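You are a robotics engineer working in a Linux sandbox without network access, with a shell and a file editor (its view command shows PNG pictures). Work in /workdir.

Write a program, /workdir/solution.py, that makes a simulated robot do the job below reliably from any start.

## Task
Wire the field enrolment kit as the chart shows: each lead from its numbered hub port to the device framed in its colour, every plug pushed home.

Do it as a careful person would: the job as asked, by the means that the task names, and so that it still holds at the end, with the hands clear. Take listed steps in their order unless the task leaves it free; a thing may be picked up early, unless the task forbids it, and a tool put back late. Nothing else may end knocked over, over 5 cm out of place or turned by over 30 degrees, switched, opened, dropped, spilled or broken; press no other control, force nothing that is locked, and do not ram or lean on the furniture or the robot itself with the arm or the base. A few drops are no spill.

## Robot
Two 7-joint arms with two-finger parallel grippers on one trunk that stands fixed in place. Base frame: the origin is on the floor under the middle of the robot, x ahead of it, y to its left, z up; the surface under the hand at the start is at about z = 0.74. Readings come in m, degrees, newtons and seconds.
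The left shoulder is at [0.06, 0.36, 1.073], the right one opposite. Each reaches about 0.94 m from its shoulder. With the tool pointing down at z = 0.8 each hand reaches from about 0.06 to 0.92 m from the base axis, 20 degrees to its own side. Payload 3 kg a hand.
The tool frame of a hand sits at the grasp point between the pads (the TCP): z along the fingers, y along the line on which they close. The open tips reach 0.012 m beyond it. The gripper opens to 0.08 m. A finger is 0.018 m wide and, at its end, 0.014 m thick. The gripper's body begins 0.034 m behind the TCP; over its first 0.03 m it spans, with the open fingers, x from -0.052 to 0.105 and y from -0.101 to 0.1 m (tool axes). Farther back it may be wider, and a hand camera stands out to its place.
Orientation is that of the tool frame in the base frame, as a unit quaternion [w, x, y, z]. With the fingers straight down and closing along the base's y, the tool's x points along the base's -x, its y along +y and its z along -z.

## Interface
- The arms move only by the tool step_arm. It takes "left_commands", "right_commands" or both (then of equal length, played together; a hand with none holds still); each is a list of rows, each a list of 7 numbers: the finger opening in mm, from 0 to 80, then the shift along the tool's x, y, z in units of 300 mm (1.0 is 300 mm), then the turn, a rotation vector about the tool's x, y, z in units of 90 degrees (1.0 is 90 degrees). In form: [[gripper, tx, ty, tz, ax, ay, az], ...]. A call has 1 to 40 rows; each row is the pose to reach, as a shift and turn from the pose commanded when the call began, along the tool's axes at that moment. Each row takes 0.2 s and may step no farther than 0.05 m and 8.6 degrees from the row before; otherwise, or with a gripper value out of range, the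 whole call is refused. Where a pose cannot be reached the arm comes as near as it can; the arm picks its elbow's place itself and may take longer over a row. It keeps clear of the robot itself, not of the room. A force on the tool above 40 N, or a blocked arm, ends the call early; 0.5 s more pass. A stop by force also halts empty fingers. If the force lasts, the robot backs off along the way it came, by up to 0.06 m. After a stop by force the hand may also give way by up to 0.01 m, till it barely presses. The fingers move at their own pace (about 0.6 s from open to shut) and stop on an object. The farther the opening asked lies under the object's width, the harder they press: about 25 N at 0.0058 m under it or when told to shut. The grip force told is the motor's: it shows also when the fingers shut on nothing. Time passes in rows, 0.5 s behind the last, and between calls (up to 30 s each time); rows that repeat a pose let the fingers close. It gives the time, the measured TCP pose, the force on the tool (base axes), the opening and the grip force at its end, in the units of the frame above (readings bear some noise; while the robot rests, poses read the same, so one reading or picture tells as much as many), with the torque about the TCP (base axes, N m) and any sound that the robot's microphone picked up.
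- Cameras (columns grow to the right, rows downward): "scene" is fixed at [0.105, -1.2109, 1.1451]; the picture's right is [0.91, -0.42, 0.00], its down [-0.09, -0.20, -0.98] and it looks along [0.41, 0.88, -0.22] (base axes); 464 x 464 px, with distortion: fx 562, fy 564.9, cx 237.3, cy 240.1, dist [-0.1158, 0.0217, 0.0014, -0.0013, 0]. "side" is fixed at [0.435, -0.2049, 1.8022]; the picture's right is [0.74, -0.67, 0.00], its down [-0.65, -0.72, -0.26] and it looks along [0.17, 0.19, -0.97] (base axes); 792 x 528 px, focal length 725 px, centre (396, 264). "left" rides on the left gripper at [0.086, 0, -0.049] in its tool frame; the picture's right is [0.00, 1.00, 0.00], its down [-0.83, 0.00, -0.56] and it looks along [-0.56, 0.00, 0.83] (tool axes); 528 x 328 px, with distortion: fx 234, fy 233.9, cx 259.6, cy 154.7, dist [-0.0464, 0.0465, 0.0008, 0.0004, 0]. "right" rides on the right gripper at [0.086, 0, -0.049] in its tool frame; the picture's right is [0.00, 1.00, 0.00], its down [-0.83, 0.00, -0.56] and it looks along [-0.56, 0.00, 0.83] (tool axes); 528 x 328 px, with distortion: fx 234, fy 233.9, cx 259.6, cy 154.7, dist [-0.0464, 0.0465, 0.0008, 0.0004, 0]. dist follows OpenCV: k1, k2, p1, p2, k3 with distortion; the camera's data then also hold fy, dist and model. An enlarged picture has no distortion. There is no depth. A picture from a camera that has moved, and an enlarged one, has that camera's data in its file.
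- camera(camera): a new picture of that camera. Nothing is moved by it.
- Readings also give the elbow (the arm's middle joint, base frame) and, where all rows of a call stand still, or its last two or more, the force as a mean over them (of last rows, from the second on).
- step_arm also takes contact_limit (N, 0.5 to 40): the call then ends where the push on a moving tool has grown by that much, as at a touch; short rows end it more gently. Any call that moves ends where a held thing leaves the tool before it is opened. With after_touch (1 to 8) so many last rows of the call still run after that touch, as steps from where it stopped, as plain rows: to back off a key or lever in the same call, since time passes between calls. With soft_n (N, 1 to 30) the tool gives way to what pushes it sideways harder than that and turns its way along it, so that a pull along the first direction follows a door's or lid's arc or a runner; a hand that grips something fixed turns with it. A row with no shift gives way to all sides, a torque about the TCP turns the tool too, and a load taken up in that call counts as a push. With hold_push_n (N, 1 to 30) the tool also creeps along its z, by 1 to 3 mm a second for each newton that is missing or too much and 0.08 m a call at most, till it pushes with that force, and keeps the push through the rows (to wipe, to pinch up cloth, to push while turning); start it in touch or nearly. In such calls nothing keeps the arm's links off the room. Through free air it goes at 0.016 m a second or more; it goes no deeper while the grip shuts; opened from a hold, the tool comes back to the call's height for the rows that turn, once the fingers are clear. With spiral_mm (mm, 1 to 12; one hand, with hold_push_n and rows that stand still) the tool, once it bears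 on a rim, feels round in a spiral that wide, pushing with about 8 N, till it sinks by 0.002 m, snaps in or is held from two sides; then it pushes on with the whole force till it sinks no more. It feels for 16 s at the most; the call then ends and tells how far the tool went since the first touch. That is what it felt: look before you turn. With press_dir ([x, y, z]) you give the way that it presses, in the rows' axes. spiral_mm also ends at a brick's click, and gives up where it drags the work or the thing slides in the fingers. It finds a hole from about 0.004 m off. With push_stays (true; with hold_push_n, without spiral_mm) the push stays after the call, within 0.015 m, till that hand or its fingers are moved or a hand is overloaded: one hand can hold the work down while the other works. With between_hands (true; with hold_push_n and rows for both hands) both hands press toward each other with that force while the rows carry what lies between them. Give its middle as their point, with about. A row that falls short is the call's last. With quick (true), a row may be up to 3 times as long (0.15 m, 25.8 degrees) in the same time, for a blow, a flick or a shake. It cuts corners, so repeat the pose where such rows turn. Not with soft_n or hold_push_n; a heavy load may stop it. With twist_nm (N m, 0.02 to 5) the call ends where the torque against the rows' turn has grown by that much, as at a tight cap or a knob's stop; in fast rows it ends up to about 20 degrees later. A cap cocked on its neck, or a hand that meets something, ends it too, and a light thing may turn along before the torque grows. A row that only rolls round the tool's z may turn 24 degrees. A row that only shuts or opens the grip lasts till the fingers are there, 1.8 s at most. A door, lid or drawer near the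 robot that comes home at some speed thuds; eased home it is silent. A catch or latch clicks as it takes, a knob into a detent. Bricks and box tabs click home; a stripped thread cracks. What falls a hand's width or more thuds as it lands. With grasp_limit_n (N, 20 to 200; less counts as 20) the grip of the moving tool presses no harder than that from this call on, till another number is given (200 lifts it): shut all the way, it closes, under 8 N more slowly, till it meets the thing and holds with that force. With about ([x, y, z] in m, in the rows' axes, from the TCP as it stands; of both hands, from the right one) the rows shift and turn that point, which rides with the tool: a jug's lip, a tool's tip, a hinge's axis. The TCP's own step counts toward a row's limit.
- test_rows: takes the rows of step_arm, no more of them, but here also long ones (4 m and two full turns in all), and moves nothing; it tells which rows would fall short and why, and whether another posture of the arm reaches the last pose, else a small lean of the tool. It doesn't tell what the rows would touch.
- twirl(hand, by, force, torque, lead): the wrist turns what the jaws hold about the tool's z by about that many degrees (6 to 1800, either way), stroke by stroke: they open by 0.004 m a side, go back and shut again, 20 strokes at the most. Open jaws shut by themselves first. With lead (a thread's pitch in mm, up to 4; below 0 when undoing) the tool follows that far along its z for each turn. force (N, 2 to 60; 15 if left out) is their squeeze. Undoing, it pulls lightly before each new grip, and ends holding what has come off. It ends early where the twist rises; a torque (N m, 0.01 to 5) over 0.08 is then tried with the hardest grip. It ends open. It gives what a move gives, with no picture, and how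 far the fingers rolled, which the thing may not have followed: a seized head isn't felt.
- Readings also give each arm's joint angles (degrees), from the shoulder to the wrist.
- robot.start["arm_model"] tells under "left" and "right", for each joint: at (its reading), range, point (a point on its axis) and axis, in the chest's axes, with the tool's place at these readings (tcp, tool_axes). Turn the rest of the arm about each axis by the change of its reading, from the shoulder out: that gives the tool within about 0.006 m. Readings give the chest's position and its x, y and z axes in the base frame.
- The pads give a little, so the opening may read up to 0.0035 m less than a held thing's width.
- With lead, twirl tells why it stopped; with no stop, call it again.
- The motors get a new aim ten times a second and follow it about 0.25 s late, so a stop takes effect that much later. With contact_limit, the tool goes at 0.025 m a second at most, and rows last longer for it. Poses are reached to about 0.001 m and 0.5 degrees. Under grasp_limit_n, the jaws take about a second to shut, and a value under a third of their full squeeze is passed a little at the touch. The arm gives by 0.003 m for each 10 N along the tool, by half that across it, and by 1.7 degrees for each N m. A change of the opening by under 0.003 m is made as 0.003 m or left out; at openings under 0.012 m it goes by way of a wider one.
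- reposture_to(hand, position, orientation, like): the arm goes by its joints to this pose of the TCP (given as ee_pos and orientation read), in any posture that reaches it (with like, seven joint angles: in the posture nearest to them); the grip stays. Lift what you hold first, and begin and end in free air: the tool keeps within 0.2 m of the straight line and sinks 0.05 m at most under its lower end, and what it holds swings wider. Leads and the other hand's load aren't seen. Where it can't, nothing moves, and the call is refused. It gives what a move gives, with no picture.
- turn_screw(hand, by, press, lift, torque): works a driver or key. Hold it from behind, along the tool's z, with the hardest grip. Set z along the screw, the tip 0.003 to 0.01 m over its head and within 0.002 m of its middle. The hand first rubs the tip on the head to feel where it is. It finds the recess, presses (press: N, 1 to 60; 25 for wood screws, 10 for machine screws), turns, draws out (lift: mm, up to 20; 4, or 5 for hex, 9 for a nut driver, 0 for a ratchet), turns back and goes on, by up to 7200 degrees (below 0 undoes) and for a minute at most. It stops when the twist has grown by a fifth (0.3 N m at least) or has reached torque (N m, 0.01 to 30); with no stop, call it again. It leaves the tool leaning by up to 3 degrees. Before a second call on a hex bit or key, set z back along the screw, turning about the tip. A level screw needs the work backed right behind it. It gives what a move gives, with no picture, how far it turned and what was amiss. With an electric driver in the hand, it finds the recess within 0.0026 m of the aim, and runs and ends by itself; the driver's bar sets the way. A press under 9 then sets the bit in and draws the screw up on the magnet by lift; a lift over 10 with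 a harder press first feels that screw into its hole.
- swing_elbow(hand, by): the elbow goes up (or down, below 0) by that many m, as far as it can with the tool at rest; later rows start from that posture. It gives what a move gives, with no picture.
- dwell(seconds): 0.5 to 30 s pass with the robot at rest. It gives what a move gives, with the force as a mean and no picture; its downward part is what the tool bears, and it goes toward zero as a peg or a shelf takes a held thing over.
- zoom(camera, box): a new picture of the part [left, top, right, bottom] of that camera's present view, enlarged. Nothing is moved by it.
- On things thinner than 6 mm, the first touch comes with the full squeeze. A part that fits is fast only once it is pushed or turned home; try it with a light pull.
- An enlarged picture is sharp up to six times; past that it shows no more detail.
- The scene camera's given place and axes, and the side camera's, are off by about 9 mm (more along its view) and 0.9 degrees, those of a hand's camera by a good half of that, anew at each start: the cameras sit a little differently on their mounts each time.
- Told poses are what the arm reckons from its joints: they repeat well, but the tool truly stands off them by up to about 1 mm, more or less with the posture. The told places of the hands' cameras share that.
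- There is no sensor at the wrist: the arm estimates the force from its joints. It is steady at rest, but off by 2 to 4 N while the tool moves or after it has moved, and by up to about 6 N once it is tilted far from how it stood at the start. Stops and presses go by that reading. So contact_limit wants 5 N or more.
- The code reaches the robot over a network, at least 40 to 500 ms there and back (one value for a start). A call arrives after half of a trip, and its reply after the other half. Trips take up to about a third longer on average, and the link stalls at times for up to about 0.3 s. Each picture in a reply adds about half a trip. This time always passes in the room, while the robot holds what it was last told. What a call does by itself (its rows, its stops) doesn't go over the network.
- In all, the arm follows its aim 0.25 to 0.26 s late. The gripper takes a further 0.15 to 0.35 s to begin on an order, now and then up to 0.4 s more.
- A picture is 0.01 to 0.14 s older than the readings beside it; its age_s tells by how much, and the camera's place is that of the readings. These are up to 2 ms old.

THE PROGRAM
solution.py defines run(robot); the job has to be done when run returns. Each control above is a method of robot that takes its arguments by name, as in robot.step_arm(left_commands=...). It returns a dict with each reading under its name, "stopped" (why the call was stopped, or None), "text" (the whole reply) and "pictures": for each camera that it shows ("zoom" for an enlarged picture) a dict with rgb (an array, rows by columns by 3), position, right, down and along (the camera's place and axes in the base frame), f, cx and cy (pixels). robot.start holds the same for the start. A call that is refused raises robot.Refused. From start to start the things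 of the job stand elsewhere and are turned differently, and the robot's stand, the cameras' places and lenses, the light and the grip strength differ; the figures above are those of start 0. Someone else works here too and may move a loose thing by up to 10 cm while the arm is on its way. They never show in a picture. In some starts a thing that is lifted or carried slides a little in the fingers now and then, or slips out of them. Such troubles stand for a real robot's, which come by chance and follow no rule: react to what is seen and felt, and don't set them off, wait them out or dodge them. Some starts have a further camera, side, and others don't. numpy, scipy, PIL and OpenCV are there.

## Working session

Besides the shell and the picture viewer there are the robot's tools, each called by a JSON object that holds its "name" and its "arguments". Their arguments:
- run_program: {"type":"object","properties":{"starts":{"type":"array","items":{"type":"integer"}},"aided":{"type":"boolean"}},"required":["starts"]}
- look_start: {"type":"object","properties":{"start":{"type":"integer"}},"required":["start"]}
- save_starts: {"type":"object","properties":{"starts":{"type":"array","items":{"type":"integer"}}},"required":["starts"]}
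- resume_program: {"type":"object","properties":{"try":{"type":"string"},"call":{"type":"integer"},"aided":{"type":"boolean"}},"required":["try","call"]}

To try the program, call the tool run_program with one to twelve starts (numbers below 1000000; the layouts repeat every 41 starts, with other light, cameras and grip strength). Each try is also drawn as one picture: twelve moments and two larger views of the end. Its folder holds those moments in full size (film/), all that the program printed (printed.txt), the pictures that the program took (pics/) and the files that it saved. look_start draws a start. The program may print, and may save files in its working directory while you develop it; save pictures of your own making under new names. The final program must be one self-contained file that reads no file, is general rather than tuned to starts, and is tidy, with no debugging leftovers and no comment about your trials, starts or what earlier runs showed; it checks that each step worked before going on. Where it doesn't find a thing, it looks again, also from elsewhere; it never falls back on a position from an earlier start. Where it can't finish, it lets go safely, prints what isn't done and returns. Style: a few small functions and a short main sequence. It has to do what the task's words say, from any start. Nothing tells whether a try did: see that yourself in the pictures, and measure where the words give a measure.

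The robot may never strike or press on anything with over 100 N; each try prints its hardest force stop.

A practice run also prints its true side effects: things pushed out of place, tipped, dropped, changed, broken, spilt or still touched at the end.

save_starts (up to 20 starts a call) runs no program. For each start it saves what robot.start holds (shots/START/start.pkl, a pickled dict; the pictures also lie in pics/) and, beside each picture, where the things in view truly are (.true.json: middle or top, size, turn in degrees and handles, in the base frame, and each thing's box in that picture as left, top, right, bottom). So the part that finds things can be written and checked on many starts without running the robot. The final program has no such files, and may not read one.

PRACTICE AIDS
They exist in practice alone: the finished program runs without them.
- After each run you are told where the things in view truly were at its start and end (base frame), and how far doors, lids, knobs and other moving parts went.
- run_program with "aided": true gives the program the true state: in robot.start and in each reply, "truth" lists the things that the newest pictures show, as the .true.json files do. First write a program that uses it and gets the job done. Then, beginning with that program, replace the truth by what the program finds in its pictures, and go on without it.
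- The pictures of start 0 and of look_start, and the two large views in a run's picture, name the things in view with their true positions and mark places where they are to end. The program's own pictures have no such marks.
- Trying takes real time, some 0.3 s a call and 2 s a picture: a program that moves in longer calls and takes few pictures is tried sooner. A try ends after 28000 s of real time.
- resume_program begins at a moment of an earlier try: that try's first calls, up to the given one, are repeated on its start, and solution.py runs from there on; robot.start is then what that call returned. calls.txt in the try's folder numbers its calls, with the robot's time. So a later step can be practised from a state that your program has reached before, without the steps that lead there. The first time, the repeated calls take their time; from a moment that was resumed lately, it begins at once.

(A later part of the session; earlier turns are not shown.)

```bash
cd /workdir && cat src/a_base.py src/e_plan.py
```

```text
"""Wire the enrolment kit: each lead from its numbered hub port to the device framed in its colour.

Places are given in the kit's frame (m): x = 0 on the kit's face and negative in front of it,
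y = 0 at the hub's middle port, z = 0 on the table. A hand's pose is (x, y, z, yaw, pitch, roll):
yaw 0 looks at the kit, and a positive pitch leans the hand back over the cord of a held plug.
"""
import contextlib
import copy
import itertools
from collections import Counter, namedtuple

import cv2
import numpy as np
from scipy import ndimage, optimize
from scipy.spatial.transform import Rotation

TABLE_Z = 0.74
TABLE_FRONT = -0.323
TABLE_SIDE = 0.595
PORT_Z = 0.04
PORT_Y = 0.038 * np.arange(3, -4, -1)
CAMERA_AT = np.array([0.086, 0.0, -0.049])
CAMERA_ALONG = np.array([-0.56, 0.0, 0.83])
ELBOW_ON_TOP = [0, 10, 0, 120, 0, 60, 0]

# A lead's tint (see chroma), its plugs' size and the height of its device.
Kind = namedtuple("Kind", "tint width height tip device")
KINDS = {
    "red": Kind(0.57 - 0.39j, 0.012, 0.012, 0.010, 0.063),
    "orange": Kind(0.62 - 0.09j, 0.017, 0.011, 0.009, 0.101),
    "yellow": Kind(0.53 + 0.32j, 0.017, 0.011, 0.009, 0.068),
    "green": Kind(-0.30 + 0.44j, 0.017, 0.011, 0.009, 0.086),
    "white": Kind(-0.26 - 0.02j, 0.017, 0.011, 0.009, 0.066),
    "blue": Kind(-0.83 - 0.19j, 0.015, 0.013, 0.013, 0.071),
    "purple": Kind(-0.53 - 0.39j, 0.020, 0.0125, 0.009, 0.111),
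}
HUB_HEIGHT = 0.076
HALF_BODY = 0.015
NEAR_CORD = 0.1
CORD_SPAN = 0.5
CORD_WIDTH = 0.005
SPREAD_Y = 0.52
MOST_ATTEMPTS = 18
Plug = namedtuple("Plug", "colour x y heading score")
UNSEEN = -1


# ---------------------------------------------------------------- geometry

def turn(axis, degrees):
    cos, sin = direction(degrees)
    return np.roll([[1.0, 0.0, 0.0], [0.0, cos, -sin], [0.0, sin, cos]], "xyz".index(axis), (0, 1))


def tool_axes(yaw, pitch, roll=0.0):
    return turn("z", yaw) @ turn("x", roll) @ turn("y", -pitch) @ np.diag([-1.0, 1.0, -1.0])


def tool_angles(axes, near):
    """The yaw (within half a turn of the given one), pitch and roll of a tool with these axes."""
    yaw, roll, pitch = Rotation.from_matrix(axes @ tool_axes(0, 0)).as_euler("ZXY", degrees=True)
    return near + wrap(yaw - near), -pitch, roll


def wrap(degrees):
    return (degrees + 180.0) % 360.0 - 180.0


def direction(degrees):
    return np.array([np.cos(np.radians(degrees)), np.sin(np.radians(degrees))])


def bearing(vector):
    return np.degrees(np.arctan2(vector[1], vector[0]))


def margin(x, y):
    """How far a place lies from the table's edges."""
    return np.minimum(x - TABLE_FRONT, TABLE_SIDE - np.abs(y))


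def extent(change):
    """The size of a change of pose, with a degree counted as a millimetre."""
    return np.linalg.norm(change * [1, 1, 1, 0.001, 0.001, 0.001])


def aim(target, yaw, pitch, distance):
    """The pose in which the hand's camera looks at a point from this distance."""
    return np.array([*(target - tool_axes(yaw, pitch) @ (CAMERA_AT + distance * CAMERA_ALONG)), yaw, pitch, 0.0])


def mesh(xs, ys, zs):
    """The points of a plane or box, as an array that is indexed by those axes that have a length."""
    return np.stack(np.meshgrid(xs, ys, zs, indexing="ij"), -1).squeeze()


class View:
    """A picture and its camera, in the kit's frame."""

    def __init__(self, picture, frame, mount):
        self.picture = picture
        self.rgb = np.asarray(picture["rgb"], np.float32)
        axes = np.stack([picture[key] for key in ("right", "down", "along")], 1)
        to_kit = turn("z", -frame[3])
        self.origin = to_kit @ (picture["position"] + axes @ mount[:3] - frame[:3])
        self.axes = to_kit @ axes @ Rotation.from_rotvec(mount[3:], degrees=True).as_matrix()

    def project(self, points):
        picture, local = self.picture, (np.asarray(points) - self.origin) @ self.axes
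        depth = np.maximum(local[..., 2], 1e-3)
        x, y = np.clip(local[..., 0] / depth, -1.6, 1.6), np.clip(local[..., 1] / depth, -1.6, 1.6)
        if "dist" in picture:
            k1, k2, p1, p2, k3 = picture["dist"]
            r2 = x * x + y * y
            gain = 1 + r2 * (k1 + r2 * (k2 + r2 * k3))
            x, y = (x * gain + 2 * p1 * x * y + p2 * (r2 + 2 * x * x),
                    y * gain + 2 * p2 * x * y + p1 * (r2 + 2 * y * y))
        return np.stack([picture["cx"] + picture["f"] * x,
                         picture["cy"] + picture.get("fy", picture["f"]) * y], -1)

    def sample(self, points):
        """The colours seen at a grid of points; black outside the picture."""
        pixels = self.project(points).astype(np.float32).reshape(len(points), -1, 2)
        return cv2.remap(self.rgb, pixels, None, cv2.INTER_LINEAR).reshape(np.shape(points))


# ---------------------------------------------------------------- the hands

class Hand:
    """One arm, with its own estimate of the kit's frame and of its camera's mounting error."""

    def __init__(self, robot, name):
        self.robot, self.name, self.reply = robot, name, robot.start
        self.side = 1 if name == "left" else -1
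        self.shoulder = np.add(robot.start["chest position"], robot.start["arm_model"][name]["point"][0])
        self.frame = np.array([0.0, 0.0, TABLE_Z, 0.0])
        self.mount = np.zeros(6)
        self.grip = 80
        self.pose = self.measured(0.0)
        self.snapped = False
        self.partner = None

    def reading(self, key):
        return np.array(self.reply[f"{self.name}_{key}"])

    def measured(self, near=None):
        """The pose as read, with its yaw within half a turn of the given or else the commanded one."""
        near, to_kit = self.pose[3] if near is None else near, turn("z", -self.frame[3])
        axes = to_kit @ Rotation.from_quat(np.roll(self.reading("orientation"), -1)).as_matrix()
        return np.array([*to_kit @ (self.reading("ee_pos") - self.frame[:3]), *tool_angles(axes, near)])

    def set_frame(self, frame):
        self.frame = np.array(frame)
        self.pose = self.measured()

    def spare_reach(self, pose):
        """How far (m) this pose lies within the arm's stretch and its wrist's range; negative if out of reach."""
        to_base = turn("z", self.frame[3])
        along = to_base @ tool_axes(*pose[3:])[:, 2]
        span = self.frame[:3] + to_base @ pose[:3] - 0.207 * along - self.shoulder
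        rise = span @ along
        yaw = self.side * (pose[3] + self.frame[3] - bearing(span))
        out = np.linalg.norm(span - rise * along) - 0.088
        stretch = np.hypot(rise, out)
        bend = np.degrees(np.arctan2(out, rise) - np.arccos(min((stretch + 0.0478 / stretch) / 0.786, 1)))
        return min(0.712 - stretch, stretch - 0.225, 0.002 * min(124 - yaw, 160 + yaw, 2 * (16 + bend)))

    def rows(self, path):
        axes = tool_axes(*self.pose[3:])
        return [[float(self.grip), *((pose[:3] - self.pose[:3]) @ axes / 0.3).tolist(),
                 *(Rotation.from_matrix(axes.T @ tool_axes(*pose[3:])).as_rotvec(degrees=True) / 90).tolist()]
                for pose in path]

    def move(self, *waypoints, grip=None, step=0.045, hold=0, touching=False, **options):
        """Go through the waypoints (poses, or their first numbers). Returns False if the arm was stopped."""
        self.grip = self.grip if grip is None else grip
        path = [self.pose]
        for waypoint in waypoints:
            change = np.concatenate([waypoint, path[-1][len(waypoint):]]) - path[-1]
            count = int(max(np.linalg.norm(change[:3]) / step, np.linalg.norm(change[3:]) / 8) + 1)
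            path += [path[-1] + change * (k + 1) / count for k in range(count)]
        path = path[1:] + [path[-1]] * hold
        for first in range(0, len(path), 40):
            part = path[first:first + 40]
            self.reply = self.robot.step_arm(**{f"{self.name}_commands": self.rows(part)}, **options)
            self.snapped |= "snap" in self.reply["text"].partition("heard")[2]
            error = self.measured((self.pose[3] + part[-1][3]) / 2) - part[-1]
            lost = self.reply["stopped"] or (not touching and extent(error) > 0.004)
            self.pose = part[-1] + error * (1.0 if lost else 0.0 if touching else 0.4)
            if lost:
                break
        return not self.reply["stopped"]

    def shift(self, dx=0.0, dy=0.0, dz=0.0, **options):
        return self.move(self.pose[:3] + [dx, dy, dz], **options)

    def look(self, box=None):
        """A picture from the hand's camera, enlarged if a box is given."""
        if box is None:
            picture = self.robot.camera(camera=self.name)["pictures"][self.name]
        else:
            picture = self.robot.zoom(camera=self.name, box=[int(edge) for edge in box])["pictures"]["zoom"]
        return View(picture, self.frame, self.mount)

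    def off_by(self, pose):
        return extent(self.measured() - pose)

    def unwind(self):
        """Rise into free air and bring the arm's elbow back on top."""
        self.move([*self.pose[:2], max(self.pose[2], 0.15)], [min(self.pose[0], -0.2), self.pose[1], 0.27, 0, 0, 0])
        with contextlib.suppress(self.robot.Refused):
            self.reply = self.robot.reposture_to(hand=self.name, position=(self.shoulder + [0.42, 0, 0]).tolist(),
                                                 orientation=[0, 0, 1, 0], like=ELBOW_ON_TOP)
            self.pose = self.measured(0.0)

    def travel(self, *poses, **options):
        """Move the empty hand over the kit and the leads to the first pose and on. Returns whether it got there."""
        goal = np.array(poses[0])
        for again in (False, True):
            if again or abs(self.reading("joint angles")[2]) > 70:
                self.unwind()
            height = max(0.125, min(self.pose[2], goal[2]))
            self.move([*self.pose[:2], max(self.pose[2], height)], [*goal[:2], max(goal[2], height), *goal[3:]],
                      *poses, hold=1, **options)
            if self.off_by(poses[-1]) < 0.005:
                return True
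        return False

    def park(self):
        place = turn("z", -self.frame[3]) @ (self.shoulder + [0.42, 0.34 * self.side, -0.1] - self.frame[:3])
        if np.linalg.norm(place - self.pose[:3]) > 0.02:
            self.move([*self.pose[:2], max(self.pose[2], 0.15)], [*place, 0, 0, 0])


# ---------------------------------------------------------------- the order of work

def loose_plugs(job, scene):
    """The loose plug for each empty socket: of a lead's two, the one on the device's side goes to the device."""
    plugs = {}
    for colour in KINDS:
        ends = sorted((plug for plug in scene.plugs if plug.colour == colour),
                      key=lambda plug: plug.y * job.side(colour))
        plugs.update(zip([(colour, end) for end in ("hub", "device") if (colour, end) not in job.filled], ends))
    return plugs


def harm(job, scene, first, second):
    """How badly a lead that goes into the hub first will lie on the loose hub end of another, or hook its cord."""
    port, other_port = job.sockets[first.colour, "hub"], job.sockets[second.colour, "hub"]
    crosses = np.clip((second.x + 0.03 - min(first.x, -0.15)) / 0.06, 0, 1)
    covers = np.clip((0.065 - abs(second.y - port - 0.02 * job.side(first.colour))) / 0.04, 0, 1)
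    hooks = (job.side(second.colour) * np.diff([second.y, port, other_port]) > 0).all()
    return (crosses * (1.5 * covers + hooks * (0.5 + 13 * abs(other_port - port)))
            + scene.lies_on(second, first) + 0.05 * (abs(port) < abs(other_port)))


def work_order(job, scene):
    """The hub's ports in the order that does least harm, then the devices from the hub outward."""
    plugs = [plug for socket, plug in loose_plugs(job, scene).items() if socket[1] == "hub"]
    harms = {pair: harm(job, scene, *pair) for pair in itertools.permutations(plugs, 2)}
    best = min(itertools.permutations(plugs), key=lambda order: sum(map(harms.get, itertools.combinations(order, 2))))
    ports = [(plug.colour, "hub") for plug in best]
    return sorted(job.unfinished(), key=lambda socket: (socket[1] == "device", ports.index(socket) if socket in ports
                                                        else -1, abs(job.sockets[socket])))


def take(job, scene, plug, socket, planned):
    """Look closely at a plug and pick it up. Returns the plug as seen there, and the grasp or None."""
    close, seen = look_closely(job, scene, plug, planned) if planned.back < NEAR_CORD else (scene, plug)
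    grasp = seen and min(plan_grasps(job, close, seen, socket), default=None,
                         key=lambda each: each.cost + 0.2 * (each.hand is not planned.hand))
    chosen, tried = grasp or planned, job.tried[socket]
    tried[chosen.hand, chosen.back, chosen.spin] += 1
    job.pushed_home.discard(socket)
    grasp = grasp and pick(job, grasp, KINDS[plug.colour])
    for hold in tried if grasp else ():
        tried[hold] /= 2
    return seen, grasp


def handle(job, scene, plug, socket, planned, insert):
    """Take a plug and plug it in if that is asked and the hold allows it; else lay it where it is easier to take."""
    seen, grasp = take(job, scene, plug, socket, planned)
    if grasp and insert and can_insert(job, socket, grasp) and hold_flat(job, socket, grasp):
        grasp = plug_in(job, socket, grasp)
        job.balked[socket] += socket not in job.pushed_home
    if grasp and socket not in job.pushed_home and grasp.hand.reading("opening") > 0.002:
        lay_down(job, scene.without(plug), seen, socket, grasp)


def twisted_with(job, scene, plugs, socket):
    """For a lead that has been spread out and dragged back, the device socket of the lead that did it; else None."""
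    beside = {other: scene.beside(socket[0], other[0]) for other, plug in plugs.items()
              if other[1] == "device" and job.side(other[0]) != job.side(socket[0]) and abs(plug.y) > 0.4}
    dragged = socket in job.spread and job.loose_ends(socket[0]) == 2 and cramp(job, socket, plugs[socket]) > 0.07
    return max(beside, key=beside.get) if dragged and max([0, *beside.values()]) > 0.05 else None


def pull_apart(job, scene, plugs, socket, other):
    """Move one plug while the other hand keeps another on the table, so that their cords slide out of each other.
    Returns whether each hand could reach the plug on its side."""
    mover, keeper = job.one_handed(socket[0]), job.one_handed(other[0])
    moves, holds = plan_grasps(mover, scene, plugs[socket], socket), plan_grasps(keeper, scene, plugs[other], other)
    if moves and holds:
        make_way(job, holds[0].hand, plugs[other].y)
        held = take(keeper, scene, plugs[other], other, holds[0])[1]
        handle(mover, scene, plugs[socket], socket, moves[0], False)
        if held:
            held.hand.shift(grip=1000 * held.opening + 4, hold=3)
            held.hand.shift(dz=0.06)
    return bool(moves and holds)


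def in_the_way(scene, plugs, socket, other):
    """Whether the loose plug for another socket is about to fall, is close to the kit or lies on this socket's plug."""
    plug = plugs[other]
    pins = other[1] == socket[1] == "hub" and socket in plugs and scene.lies_on(plug, plugs[socket])
    return margin(plug.x, plug.y) < 0.013 or other != socket and (plug.x > -0.065 or pins)


def make_room(job, scene, socket):
    """Move one plug that is in the way or cramped: first from the table's edge, then device ends from the far lanes
    to the near. Slack cords are also pulled away from a port that has balked. Returns whether a plug was moved."""
    plugs, stage = loose_plugs(job, scene), "device" if job.balked[socket] > 1 else socket[1]
    job.spread |= {each for each, plug in plugs.items() if each[1] == "device" and cramp(job, each, plug) < 0.045}
    for other in sorted(plugs, key=lambda each: (margin(*plugs[each][1:3]) > 0.013, each[1], plugs[each].x)):
        plug, urgent = plugs[other], in_the_way(scene, plugs, socket, other)
        leeway = 0.045 if (other[0], "hub") not in job.filled else 0.025 if stage == "device" else np.inf
        if job.moved[other, stage] >= 3 or not (urgent or cramp(job, other, plug) > leeway):
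            continue
        for grasp in plan_grasps(job, scene, plug, other)[:1]:
            spot = free_spot(job, scene.without(plug), plug, other, grasp)
            gains = urgent or cramp(job, other, spot) < cramp(job, other, plug) - 0.025
            if gains and (grasp.cost < 2 or grasp.back > NEAR_CORD and plug.x > -0.065):
                job.moved[other, stage] += 1
                partner = twisted_with(job, scene, plugs, other)
                if not (partner and pull_apart(job, scene, plugs, other, partner)):
                    handle(job, scene, plug, other, grasp, False)
                return True
    return False


def advance(job, scene, socket):
    """One attempt to bring a plug nearer to being home in this socket. Returns whether there was anything to try."""
    plugs = loose_plugs(job, scene)
    if socket in job.filled:
        reseat(job, socket)
    elif socket in plugs:
        near = [each for each, plug in plugs.items()
                if np.hypot(plug.x - plugs[socket].x, plug.y - plugs[socket].y) < 0.055]
        ways = [(each, grasp) for each in near for grasp in plan_grasps(job, scene, plugs[each], each)]
        if not ways:
            return False
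        each, grasp = min(ways, key=lambda way: way[1].cost + 1.5 * (way[0] != socket))
        handle(job, scene, plugs[each], each, grasp, each == socket)
    else:
        return False
    job.attempts[socket] += 1
    return True


def wire(job):
    """Spread the leads out, then plug in the hub ends and the device ends; a stubborn one waits for the others."""
    while True:
        scene = survey(job)
        if all(job.attempts[socket] >= MOST_ATTEMPTS for socket in job.unfinished()):
            inspect(job)
        todo = [socket for socket in work_order(job, scene) if job.attempts[socket] < MOST_ATTEMPTS]
        todo.sort(key=lambda socket: (job.attempts[socket] // 12, socket[1] == "device", job.attempts[socket] // 6))
        if not any(make_room(job, scene, socket) or advance(job, scene, socket) for socket in todo):
            return


def prepare(robot, hands):
    """Find the hub, the chart and the devices. Returns the job, or None."""
    if not find_hub(robot, hands):
        return None
    hands[0].partner, hands[1].partner = hands[::-1]
    hands = [hand for hand in hands if calibrate(take_turn(hands, hand))]
    if len(hands) == 1:
        hands[0].partner.set_frame(hands[0].frame)
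    chart = hands and read_chart(hands[-1])
    devices = chart and find_devices(hands)
    return Job(hands, chart, devices) if devices else None


def withdraw(hand):
    """Set down whatever the hand still holds and take it clear of the kit."""
    with contextlib.suppress(hand.robot.Refused):
        if hand.grip == 0 and hand.reading("opening") > 0.002:
            hand.move([min(hand.pose[0], -0.1)], [min(hand.pose[0], -0.1), hand.pose[1], 0.02], contact_limit=10)
            hand.shift(grip=30, hold=2)
        hand.park()


def run(robot):
    hands, job = [Hand(robot, "left"), Hand(robot, "right")], None
    try:
        job = prepare(robot, hands)
        if job:
            wire(job)
    except robot.Refused as refusal:
        print("The robot refused a call:", refusal)
    for hand in hands:
        withdraw(hand)
    if job is None:
        print("Not done: the hub, its chart or the devices could not be made out; no lead is plugged in.")
        return
    for colour, end in job.unfinished():
        print(f"Not done: the {colour} lead is not home in its {end} socket.")
```

```bash
cd /workdir && cat src/d_act.py
```

```text
# ---------------------------------------------------------------- the job's state

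class Job:
    """The hands and the sockets' places and states. A socket is (colour, "hub" or "device")."""

    def __init__(self, hands, chart, devices):
        self.hands, self.chart = hands, chart
        self.sockets = {(colour, "hub"): y for colour, y in zip(chart, PORT_Y)}
        self.sockets.update({(colour, "device"): y for colour, y in devices.items()})
        self.spread, self.approached, self.filled, self.pushed_home = (set() for _ in range(4))
        self.attempts, self.moved, self.crooked, self.balked, self.doubted = (Counter() for _ in range(5))
        self.tried = {socket: Counter() for socket in self.sockets}

    def unfinished(self):
        return [socket for socket in self.sockets if socket not in self.filled & self.pushed_home]

    def loose_ends(self, colour):
        return 2 - sum(socket[0] == colour for socket in self.filled)

    def side(self, colour):
        return np.sign(self.sockets[colour, "device"])

    def one_handed(self, colour):
        """The same job with only the hand on the side of this colour's device."""
        part = copy.copy(self)
        part.hands = [hand for hand in self.hands if hand.side == self.side(colour)]
        return part

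    def clearance(self, pose, opening):
        """The least distance (m) between a hand in this pose and the kit with its plugs."""
        span, unit = opening / 2 + 0.014, np.linspace(-1, 1, 21)
        outline = [mesh([-0.009, 0.009], span * unit, [0.012, -0.01]),
                   mesh([-0.020, 0.0, 0.020], 0.101 * unit, [-0.034, -0.05, -0.07, -0.09]),
                   mesh(-0.036 + 0.016 * unit, [-0.02, 0.0, 0.02], [-0.046, -0.06]),
                   mesh([0.06, 0.085, 0.105], [-0.03, 0.0, 0.03], [-0.04, -0.07]),
                   mesh([-0.048, 0.048], [-0.03, 0.0, 0.03], [-0.1, -0.12, -0.14, -0.16, -0.18, -0.2])]
        points = pose[:3] + np.vstack([part.reshape(-1, 3) for part in outline]) @ tool_axes(*pose[3:]).T
        blocks = [(0.0, 0.0, 0.16, HUB_HEIGHT)]
        blocks += [(0.0, y, 0.036, KINDS[colour].device) for (colour, end), y in self.sockets.items() if end != "hub"]
        blocks += [(-0.031, self.sockets[each], KINDS[each[0]].width / 2, PORT_Z + 0.0065) for each in self.filled]
        blocks += [(-0.075, self.sockets[each], 0.003, PORT_Z - 0.004) for each in self.filled]
        return min(np.max([front - points[:, 0], np.abs(points[:, 1] - y) - half, points[:, 2] - top], 0).min()
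                   for front, y, half, top in blocks)


def survey(job):
    """Map the leads and see which sockets are filled; look again from elsewhere while a plug is missing."""
    first = 1 if min(job.hands, key=lambda hand: abs(hand.pose[1])).pose[1] > 0 else -1
    places = [(-0.165, 0.29 * first, 0.28), (-0.165, -0.29 * first, 0.28), (-0.15, 0.0, 0.24),
              (-0.11, 0.4, 0.2), (-0.11, -0.4, 0.2), (-0.24, 0.38, 0.24), (-0.24, -0.38, 0.24)]
    least = 2 + any(end == "hub" for _, end in job.unfinished())
    scene, job.filled = Scene(), set()
    for count, place in enumerate(places):
        sure = [plug.colour for plug in scene.plugs if plug.score > 0.68] + list(filter(scene.overhang, KINDS))
        if count >= least and all(sure.count(colour) >= job.loose_ends(colour) for colour in KINDS):
            break
        pose = np.array([*place, 0, -15, 0])
        hand = max(job.hands, key=lambda each: each.spare_reach(pose))
        if travel(job, hand, pose, grip=80) or hand.off_by(pose) < 0.08:
            view = hand.look()
            scene.add(view)
            job.filled |= {socket for socket in job.approached if sees_plug_in(view, socket[0], job.sockets[socket])}
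    ends = [[plug for plug in scene.plugs if plug.colour == colour] + scene.overhang(colour) for colour in KINDS]
    scene.plugs = [plug for colour, plugs in zip(KINDS, ends) for plug in plugs[:job.loose_ends(colour)]]
    return scene


def inspect(job):
    """Look at the filled sockets from close by, a group at a time; a plug that stands out is to be pushed again."""
    for low, high in ((0.15, 1), (-0.15, 0.15), (-1, -0.15)):
        ys = {socket: job.sockets[socket] for socket in job.filled if low < job.sockets[socket] < high}
        pose = aim([-0.01, np.mean(list(ys.values()) or 0), PORT_Z], 0, 4, 0.21)
        hand = max(job.hands, key=lambda each: each.spare_reach(pose))
        if ys and travel(job, hand, pose):
            view = hand.look([100, 55, 420, 254])
            gaps = {socket: see_gap(view, socket[0], y) for socket, y in ys.items()}
            flush = np.clip(np.percentile(list(gaps.values()), 30), 0, 0.001)
            for socket, gap in gaps.items():
                if gap > flush + 0.001 and job.doubted[socket] < 2:
                    job.doubted[socket] += 1
                    job.pushed_home.discard(socket)


def make_way(job, hand, y):
    for other in job.hands:
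        if other is not hand and other.side * (other.pose[1] - y) < 0.42:
            other.park()


def travel(job, hand, pose, **options):
    make_way(job, hand, pose[1])
    return hand.travel(pose, **options)


# ---------------------------------------------------------------- picking up

# A hold: the hand's pitch, its place back from and left of a plug's middle, and its spin from the plug's heading.
Hold = namedtuple("Hold", "pitch back left spin cost")
Grasp = namedtuple("Grasp", "hand pose opening back left spin cost")
SOCKET_HOLDS = [Hold(pitch, back, 0.0, 0, cost) for pitch, back, cost in (
    (14, 0.006, 0.0), (14, 0.010, 0.1), (23, 0.007, 0.1), (28, 0.010, 0.2), (32, 0.009, 0.25))]
# These only serve to lay a plug elsewhere: a pinch on its two end faces or across its corners, which gets at
# a plug right beside the kit, and holds from the front or on the cord.
HOLDS = SOCKET_HOLDS + [Hold(pitch, 0.0, -way * offset, 90 * way, 0.5 + 45 * offset + 0.012 * abs(pitch - 25))
                        for way in (1, -1) for pitch in (14, 20, 25, 32) for offset in (0.008, 0.0105, 0.013, 0.015)]
HOLDS += [Hold(pitch, 0.0, 0.0, way * spin, 1.3)
          for way in (1, -1) for pitch in (14, 22, 30) for spin in (25, 42, 138, 155)]
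HOLDS += [Hold(14, back, 0.0, spin, 1.2 + abs(back) * 5)
          for back in (-0.009, 0.003, 0.044, 0.06, 0.076, 0.092) for spin in (0, 180)]
HOLDS += [Hold(pitch, back, 0.0, spin, 1.8 if back < NEAR_CORD else 2.5 + 4 * back) for pitch in (14, 22, 30)
          for back in (0.048, 0.072, 0.096, 0.124, 0.152, 0.18, 0.208, 0.236) for spin in (35, -35, 145, -145)]


def on_cord(hold):
    return hold.back > HALF_BODY


def on_ends(hold):
    return abs(hold.spin) == 90


def fits_socket(hold):
    return hold.spin == 0 and 0.004 < hold.back < HALF_BODY


def on_sides(hold):
    return hold.spin % 180 == 0 and not on_cord(hold)


def girth(hold, kind):
    return CORD_WIDTH if on_cord(hold) else np.abs(direction(hold.spin)) @ [kind.width, 2 * HALF_BODY]


def low_edge(pitch):
    """How far the fingertips' lowest edge lies under the TCP."""
    return direction(pitch) @ [0.012, 0.009]


def plugs_within(scene, frame, forward, sideways):
    """Whether a plug reaches into a box that is given ahead of and to both sides of a frame."""
    for plug in scene.plugs:
        kind = KINDS[plug.colour]
        outline = along(plug, np.linspace(-0.019, HALF_BODY + 0.6 * kind.tip, 14)[:, None],
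                        np.linspace(-0.5, 0.5, 5) * kind.width).reshape(-1, 2)
        ahead, left = ((outline - [frame.x, frame.y]) @ turn("z", frame.heading)[:2, :2]).T
        if ((forward[0] < ahead) & (ahead < forward[1]) & (np.abs(left) < sideways)).any():
            return True
    return False


def pose_at(spot, grasp):
    """The hand's pose that lays the held plug on a spot."""
    yaw = grasp.pose[3] + wrap(spot.heading + grasp.spin - grasp.pose[3])
    return np.array([*along(spot, -grasp.back, grasp.left), grasp.pose[2], yaw, grasp.pose[4], 0])


def socket_pose(job, socket, grasp, gap=0.0):
    """The hand's pose with the held plug's body this far before its socket."""
    rise = grasp.pose[2] - KINDS[socket[0]].height / 2
    return np.array([-gap - HALF_BODY - grasp.back, job.sockets[socket], PORT_Z + rise, 0, grasp.pose[4], 0])


def can_insert(job, socket, grasp):
    home = socket_pose(job, socket, grasp)
    return (fits_socket(grasp) and home[4] > 0 and grasp.hand.spare_reach(home) > -0.002
            and job.clearance(home, KINDS[socket[0]].width) > 0.001)


def hold_place(scene, plug, hold):
    """The hand's place and yaw for this hold."""
    if not on_cord(hold):
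        return Plug(plug.colour, *along(plug, -hold.back, hold.left), plug.heading + hold.spin, 0)
    cord, index = scene.trace(plug, hold.back), round((hold.back - 0.024) / 0.004)
    ahead = cord[index - 2] - cord[index + 2]
    return Plug(plug.colour, *cord[index], bearing(ahead) + hold.spin, 0)


def plan_hold(scene, cords, plug, hold):
    """The hand's place, its opening, the fingertips' height and the cost of the other cords there; or None."""
    kind, place, pads = KINDS[plug.colour], hold_place(scene, plug, hold), np.linspace(-0.007, 0.013, 10)[:, None]
    opening = girth(hold, kind) + (0.005 if hold.spin % 180 == 0 else 0.02 if on_cord(hold) else 0.007)
    reach, across = opening / 2 + 0.0145, np.linspace(-1, 1, 31)
    if plugs_within(scene.without(plug), place, pads[[0, -1], 0], reach) or plug.score == UNSEEN and not on_cord(hold):
        return None
    if hold.back > NEAR_CORD and scene.read(scene.masks[plug.colour], along(place, 0.0, 0.003 * across)).max() < 0.4:
        return None
    if on_ends(hold):
        over = scene.read(cords, along(plug, 0.022 * across[:, None] - 0.011, 0.3 * kind.width * across)).mean()
        cos, sin = direction(hold.pitch)
        heel = abs(hold.left) - 0.006 + 0.009 * cos - 0.012 * sin
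        return place, opening, kind.height - 0.0027 - heel * sin / cos, 20 * over
    under = scene.read(cords, along(place, pads, reach * across)).mean()
    over = scene.read(cords, along(place, pads, 0.3 * girth(hold, kind) * across)).mean()
    if on_cord(hold):
        return place, opening, 0.0005, 12 * under + 8 * over
    return place, opening, 0.004 if under > 0.02 else 0.001, 2 * under + 8 * over


def plan_grasps(job, scene, plug, socket, holds=HOLDS):
    """The ways to take this plug for this socket, the best first."""
    cords, grasps = scene.others(plug.colour), []
    drag = np.array([0, job.side(plug.colour) * cramp(job, socket, plug), 0, 0, 0, 0])
    for hold in holds:
        plan = plan_hold(scene, cords, plug, hold)
        for hand in job.hands if plan else ():
            place, opening, height, crowding = plan
            yaw = wrap(place.heading + 45 * hand.side) - 45 * hand.side
            pose = np.array([place.x, place.y, height + low_edge(hold.pitch), yaw, hold.pitch, 0])
            if hand.spare_reach(pose) > 0 and job.clearance(pose, opening) > (0.001 if on_ends(hold) else 0.003):
                grasp = Grasp(hand, pose, opening, *hold[1:])
                spare = min(hand.spare_reach(socket_pose(job, socket, grasp)), hand.spare_reach(pose))
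                tried = job.tried[socket][hand, hold.back, hold.spin]
                relay = fits_socket(grasp) and not can_insert(job, socket, grasp)
                strain = 0.008 * max(abs(yaw) - 120, 0) - 0.3 * spare - 5 * min(hand.spare_reach(pose + drag), 0)
                grasps.append(grasp._replace(cost=hold.cost + crowding + strain + 0.35 * tried + 0.9 * relay))
    return sorted(grasps, key=lambda grasp: grasp.cost)


def grips(hand, size, give=0.0017):
    """Whether the shut fingers hold something of this size."""
    return -give < hand.reading("opening") - size < give - 0.001


def holding(grasp, kind):
    least = girth(grasp, kind) if on_ends(grasp) or on_cord(grasp) else kind.height
    most = np.hypot(kind.width, kind.height) - 0.001 if on_sides(grasp) else girth(grasp, kind)
    return least - 0.003 < grasp.hand.reading("opening") < most + 0.002


def look_closely(job, scene, plug, grasp):
    """Look at the plug from close by, if need be twice. Returns the best map of it and the plug, or None if gone."""
    hand, target = grasp.hand, [*(grasp.pose[:2] + [plug.x, plug.y]) / 2, 0.005]
    close = Scene((max(plug.x - 0.14, -0.37), min(plug.x + 0.14, -0.002)), (plug.y - 0.14, plug.y + 0.14))
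    yaw, seen, looks = np.clip(grasp.pose[3], -100, 100), [], 0
    for pose in (aim(target, yaw, -15, 0.21), aim(target, yaw, 10, 0.22), aim(target, 0, 10, 0.22),
                 aim(target, 0, -30, 0.21)):
        if looks == 2 or (seen and seen[0].score > 0.85):
            break
        if pose[0] < 0 < hand.spare_reach(pose) and travel(job, hand, pose, grip=1000 * grasp.opening):
            seen = [each for each in close.add(hand.look([100, 5, 420, 235])).plugs
                    if each.colour == plug.colour and np.hypot(each.x - plug.x, each.y - plug.y) < 0.035]
            looks += 1
    if seen:
        return close, seen[0]
    body = along(plug, np.linspace(-0.01, 0.01, 5)[:, None], np.linspace(-0.004, 0.004, 3))
    gone = looks and plug.score != UNSEEN and close.read(close.masks[plug.colour], body).mean() < 0.3
    return scene, None if gone else plug


def pick(job, grasp, kind):
    """Come down on the plug and take it. Returns the grasp as it came out, or None."""
    hand, above = grasp.hand, grasp.pose + [0, 0, 0.016, 0, 0, 0]
    if not travel(job, hand, above + [0, 0, 0.035, 0, 0, 0], grip=1000 * grasp.opening):
        return None
    hand.move(above, step=0.018, hold=1)
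    if hand.off_by(above) < 0.003:
        hand.move(grasp.pose, step=0.004, contact_limit=7)
    if hand.off_by(grasp.pose) < (0.011 if on_ends(grasp) else 0.007):
        hand.shift(grip=0, hold=1, touching=True, grasp_limit_n=60)
        if holding(grasp, kind):
            return grasp._replace(pose=hand.measured())
        hand.shift(grip=1000 * grasp.opening, hold=1)
    hand.shift(dz=0.06)
    return None


# ---------------------------------------------------------------- turning a plug that lay on its side

def meeting(grasp, kind, y):
    """The poses in which a hand holds out its plug at y, on its side and flat, and those in which its partner
    waits before the plug's tip, pinches it and turns it."""
    heading, lean, middle = -90 * grasp.hand.side, 42 - grasp.pose[4] / 2, np.array([-0.19, y, 0.12])
    axes, facing = turn("z", heading) @ turn("y", -lean), tool_axes(-heading, 90 - lean)
    offers = [[*middle + axes @ [-grasp.back, 0, grasp.pose[2] - size / 2], heading, grasp.pose[4] + lean, 0]
              for size in (kind.width, kind.height)]
    pinches = [[*middle + axes @ [HALF_BODY + gap, 0, 0], *tool_angles(facing @ turn("z", -share * heading), 0)]
               for gap, share in [(0.07, 0)] + [(0.0135, share) for share in np.linspace(0, 1, 13)]]
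    return np.array(offers), np.array(pinches)


def quarter_turn(hand, kind, regrip, pinches):
    """The partner pinches the tip of the held plug and turns it while the hand's own fingers stand open round it."""
    helper, (wait, pinch, *turning) = hand.partner, pinches
    helper.move(wait, (wait + pinch) / 2, grip=24, hold=1)
    helper.move(pinch, step=0.004, hold=1, contact_limit=8)
    if helper.off_by(pinch) < 0.004:
        helper.shift(grip=0, hold=1, touching=True, grasp_limit_n=60)
        if helper.reading("opening") > 0.002:
            hand.move(regrip, grip=1000 * kind.width + 12, hold=3)
            helper.move(*turning, hold=1)
            hand.shift(grip=0, hold=1, touching=True)
        helper.shift(grip=24, hold=3)
    helper.move(wait[:3])


def turn_flat(grasp, kind):
    """Take the held plug to where both hands reach it, turn it until it is held flat and come back."""
    hand, helper, start = grasp.hand, grasp.hand.partner, grasp.hand.pose
    for y in np.linspace(start[1], -hand.frame[1], 20):
        (offer, regrip), pinches = meeting(grasp, kind, y)
        if hand.spare_reach(offer) > 0.06 and helper.spare_reach(pinches[1]) > 0.09:
            break
    way = [start + [0, 0, 0.02, 0, 0, 0], np.array([min(start[0], -0.14), start[1], 0.08, *start[3:]])]
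    helper.park()
    hand.move(*way, offer, hold=1, contact_limit=13)
    if hand.off_by(offer) < 0.004:
        helper.travel(pinches[0] + [0, 0.06 * helper.side, 0.04, 0, 0, 0], grip=24)
        for _ in range(2):
            if holding(grasp, kind) and not grips(hand, kind.width):
                quarter_turn(hand, kind, regrip, pinches)
        helper.park()
    hand.move(*way[::-1], contact_limit=13)


def hold_flat(job, socket, grasp):
    """Whether the plug is held flat, if need be after turning it. One held across its edges is first taken anew."""
    hand, kind = grasp.hand, KINDS[socket[0]]
    if not grips(hand, kind.width):
        job.crooked[socket] += 1
        if hand.reading("opening") < kind.width or job.crooked[socket] > 1:
            turn_flat(grasp, kind)
    return grips(hand, kind.width)


# ---------------------------------------------------------------- plugging in and laying down

def carry(job, hand, goal, **options):
    """Take the held plug to a pose before the kit, by a way that lays the slack cord down without a twist."""
    start, across = hand.pose, goal[1] - hand.pose[1]
    make_way(job, hand, goal[1])
    bight = [min(start[0] + 0.25 * abs(across), -0.1), start[1] + 0.4 * across, 0.062, 0.4 * start[3]]
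    front = [np.clip(start[0], -0.16, -0.14), goal[1], 0.06, *goal[3:]]
    hand.move([*start[:2], 0.04], bight, front, goal + [-0.01, 0, 0.02, 0, 0, 0], goal, step=0.03, hold=1, **options)
    return hand.off_by(goal) < 0.005


def regauge(job, socket, grasp):
    """The grasp, corrected by a picture of how the plug really sits between the fingers."""
    hand, kind = grasp.hand, KINDS[socket[0]]
    pose = hand.measured()
    pivot = pose[:3] + 0.008 * tool_axes(*pose[3:])[:, 2]
    middle = pose[:3] + [grasp.back, 0, kind.height / 2 - grasp.pose[2]]
    lift, tilt = see_held(hand.look([170, 195, 362, 314]), pivot, middle, kind)
    back, _, up = middle - pivot + turn("y", tilt) @ (pivot - pose[:3] + [0, 0, lift])
    level = grasp._replace(back=back, pose=np.array([*grasp.pose[:2], kind.height / 2 - up, 0, pose[4] - tilt, 0]))
    if abs(tilt) > (3 if can_insert(job, socket, level) else 6):
        return level
    return grasp._replace(pose=grasp.pose - [0, 0, lift + 0.02 * direction(tilt)[1], 0, 0, 0])


def push_home(hand, rim):
    """Push the plug ever harder until it snaps in, unless its tip stays on the socket's rim or it jams."""
    x = -np.inf
    for force in (16, 20, 24, 28, 31, 33, 34, 35, 35):
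        before, x = x, hand.measured()[0]
        if hand.snapped or (force > 24 and x < rim + 0.004) or (force > 33 and x < before + 0.0004):
            break
        if not hand.move([x + force / 3300], step=0.004, hold=1, touching=True):
            break
    return hand.snapped


def let_go(hand, kind):
    hand.move(hand.measured()[:1], touching=True)
    hand.shift(grip=1000 * kind.width + 6, hold=1)
    hand.move(hand.pose[:3] + [-0.004, 0, 0.02], hand.pose[:3] + [-0.02, 0, 0.06])


def plug_in(job, socket, grasp):
    """Carry the held plug to its socket and push it home. Returns the grasp as it is now."""
    hand, kind = grasp.hand, KINDS[socket[0]]
    job.approached.add(socket)
    care = {"contact_limit": 28} if job.loose_ends(socket[0]) == 1 else {}
    arrived = carry(job, hand, socket_pose(job, socket, grasp, kind.tip + 0.022), **care)
    for feel in (False, True):
        if not arrived or not grips(hand, kind.width):
            break
        grasp = regauge(job, socket, grasp)
        if not can_insert(job, socket, grasp):
            break
        rim, hand.snapped = socket_pose(job, socket, grasp, kind.tip), False
        hand.move(rim - [0.012, 0, 0, 0, 0, 0], rim - [0.005, 0, 0, 0, 0, 0], hold=1)
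        hand.move(socket_pose(job, socket, grasp), step=0.002, contact_limit=7)
        if feel:
            hand.shift(hold=9, hold_push_n=18, spiral_mm=4, press_dir=tool_axes(*hand.pose[3:])[0].tolist())
            hand.pose = hand.measured()
        if push_home(hand, rim[0]):
            let_go(hand, kind)
            job.pushed_home.add(socket)
            break
        hand.move([rim[0] - 0.008], rim - [0.022, 0, 0, 0, 0, 0], step=0.01, hold=1)
    return grasp


def reseat(job, socket):
    """Take hold of a plug that sits in its socket without having been heard to snap in, and push it home."""
    kind = KINDS[socket[0]]
    job.filled.remove(socket)
    for hand, pitch in itertools.product(job.hands, (14, 23, 29)):
        grasp = Grasp(hand, np.array([0, 0, 0.001 + low_edge(pitch), 0, pitch, 0]), 0, 0.009, 0, 0, 0)
        pose = socket_pose(job, socket, grasp, 0.002)
        if can_insert(job, socket, grasp) and travel(job, hand, pose + [-0.004, 0, 0.03, 0, 0, 0],
                                                     grip=1000 * kind.width + 6):
            hand.move(pose, step=0.004, contact_limit=7)
            hand.shift(grip=0, hold=1, touching=True)
            if grips(hand, kind.width):
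                hand.snapped = False
                push_home(hand, -np.inf)
                job.pushed_home.add(socket)
            return let_go(hand, kind)


def far_end(job, scene, plug):
    """Where the other end of this plug's lead is, and whether it is plugged in."""
    for socket in job.filled:
        if socket[0] == plug.colour:
            return np.array([-2 * HALF_BODY, job.sockets[socket]]), True
    ends = [[other.x, other.y] for other in scene.plugs if other.colour == plug.colour and other != plug]
    return np.array(ends[0] if ends else scene.trace(plug, CORD_SPAN)[-1]), False


def cramp(job, socket, plug):
    """How far a loose plug lies from where no cord will fall on it. While its hub end is loose, a lead is to lie
    stretched out from before the hub to its device's side; after that, its plug beyond the nearer devices."""
    (colour, end), side = socket, job.side(socket[0])
    if end == "hub":
        return np.clip(abs(plug.y) - 0.04, 0, 0.04)
    if (colour, "hub") not in job.filled:
        return abs(min(SPREAD_Y, 0.6 - side * job.sockets[colour, "hub"]) - side * plug.y)
    nearer = [side * y for other, y in job.sockets.items()
              if other[1] == "device" and other not in job.filled and 0 < side * y < abs(job.sockets[socket])]
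    return max(max(nearer, default=-1) + 0.06 - max(-0.15 - plug.x, 0) - side * plug.y, 0.0)


def easy_to_take(job, scene, spot, socket):
    """Whether a plug on this spot can be taken straight to its socket, even if its cord turns it a little."""
    return all(any(can_insert(job, socket, grasp) for grasp in plan_grasps(job, scene, turned, socket, SOCKET_HOLDS))
               for turned in (spot._replace(heading=spot.heading + swing) for swing in (-15, 15)))


def lane_for(job, scene, plug, socket):
    """The x at which to lay a plug: its own, or for a device end one that leaves room for those nearer the kit."""
    side = job.side(plug.colour)
    nearer = {other.colour for other in scene.plugs if job.side(other.colour) == side and side * other.y > 0.1
              and other.x > plug.x}
    return min(plug.x, -0.1 - 0.05 * len(nearer)) if socket[1] == "device" else plug.x


def rate_spots(job, scene, plug, socket, grasp):
    """The spots on which the held plug could be laid, each after its cost, the cheapest first."""
    (anchor, plugged), lane, spots = far_end(job, scene, plug), lane_for(job, scene, plug, socket), []
    cords, unit, behind = scene.others(plug.colour), np.linspace(-1, 1, 13), scene.trace(plug)[-1]
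    loose = scene.others(plug.colour, *(colour for colour, _ in job.filled)) * (socket[1] == "hub")
    taut = np.hypot(plug.x - anchor[0], plug.y - anchor[1])
    stiffness = 3 if socket[1] == "hub" and not plugged else 1
    shortest = 0 if plugged else taut + abs(anchor[1]) + 0.02 - TABLE_SIDE
    for x, y in itertools.product(np.arange(-0.271, -0.09, 0.009), np.linspace(-SPREAD_Y, SPREAD_Y, 71)):
        span, outward = np.linalg.norm([x, y] - anchor), bearing([x, y] - anchor)
        if (plugged and span > CORD_SPAN) or np.hypot(x - plug.x, y - plug.y) < 0.03:
            continue
        crossing = min(100 * scene.read(loose, np.linspace(behind, [x, y], 80)).mean() * np.hypot(*behind - [x, y]), 1)
        headings = {np.clip(plug.heading, -most, most) for most in (100, 75, 50)} | {np.clip(outward, -100, 100)}
        for heading in headings:
            spot = Plug(plug.colour, x, y, heading, 0)
            under = scene.read(cords, along(spot, 0.03 * unit[:, None], 0.026 * unit)).mean(0)
            way = (0.6 * np.linalg.norm(pose_at(spot, grasp)[:2] - grasp.pose[:2]) + 2.5 * abs(x - lane)
                   + 0.003 * abs(wrap(heading - plug.heading)))
            lie = (stiffness * max(taut - span, 0) + 10 * max(shortest - span, 0) + 3 * max(span - CORD_SPAN - 0.045, 0)
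                   + crossing + 0.004 * max(abs(wrap(heading - outward)) - 60 * plugged, 0) * (span > 0.4))
            place = under.mean() + 3 * under[3:10].mean() + 8 * cramp(job, socket, spot) + 2 * max(-0.22 - x, 0)
            spots.append((way + lie + place, spot))
    return sorted(spots)


def free_spot(job, scene, plug, socket, grasp):
    """A spot for the held plug where it is easy to take again."""
    best = (np.inf, plug)
    for cost, spot in rate_spots(job, scene, plug, socket, grasp):
        if cost >= best[0]:
            break
        pose = pose_at(spot, grasp)
        if (grasp.hand.spare_reach(pose) > 0 and job.clearance(pose, grasp.opening) > 0.003
                and not plugs_within(scene, spot, (-0.036 - min(grasp.back, NEAR_CORD), 0.036), 0.032)):
            best = min(best, (cost + 0.8 * (not easy_to_take(job, scene, spot, socket)), spot))
    return best[1]


def lay_down(job, scene, plug, socket, grasp):
    """Lay the held plug on a free spot, or short of it if its cord catches."""
    hand, (x, y, z) = grasp.hand, grasp.hand.pose[:3]
    grasp = grasp._replace(pose=np.array([*grasp.pose[:3], hand.pose[3], max(grasp.pose[4], -20), 0]))
    pose = pose_at(free_spot(job, scene, plug, socket, grasp), grasp)
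    make_way(job, hand, pose[1])
    passes_cords = any(min(y, pose[1]) - 0.03 < job.sockets[each] < max(y, pose[1]) + 0.03 for each in job.filled)
    clear, high = (-0.115, pose[2] + 0.05) if passes_cords else (-0.08, pose[2] + 0.03)
    if not hand.move([x - 0.002, y, max(z, high - 0.012)], [min(x, clear), y, high], [*pose[:2], high, *pose[3:]],
                     step=0.02, contact_limit=12):
        back = [min(x, clear), y] - hand.pose[:2]
        hand.shift(*back * 0.04 / max(np.linalg.norm(back), 0.04), step=0.01, contact_limit=12)
    hand.move([*hand.pose[:2], pose[2]], step=0.004, contact_limit=7)
    hand.shift(grip=1000 * grasp.opening + 4, hold=3)
    hand.shift(dz=0.06)
```

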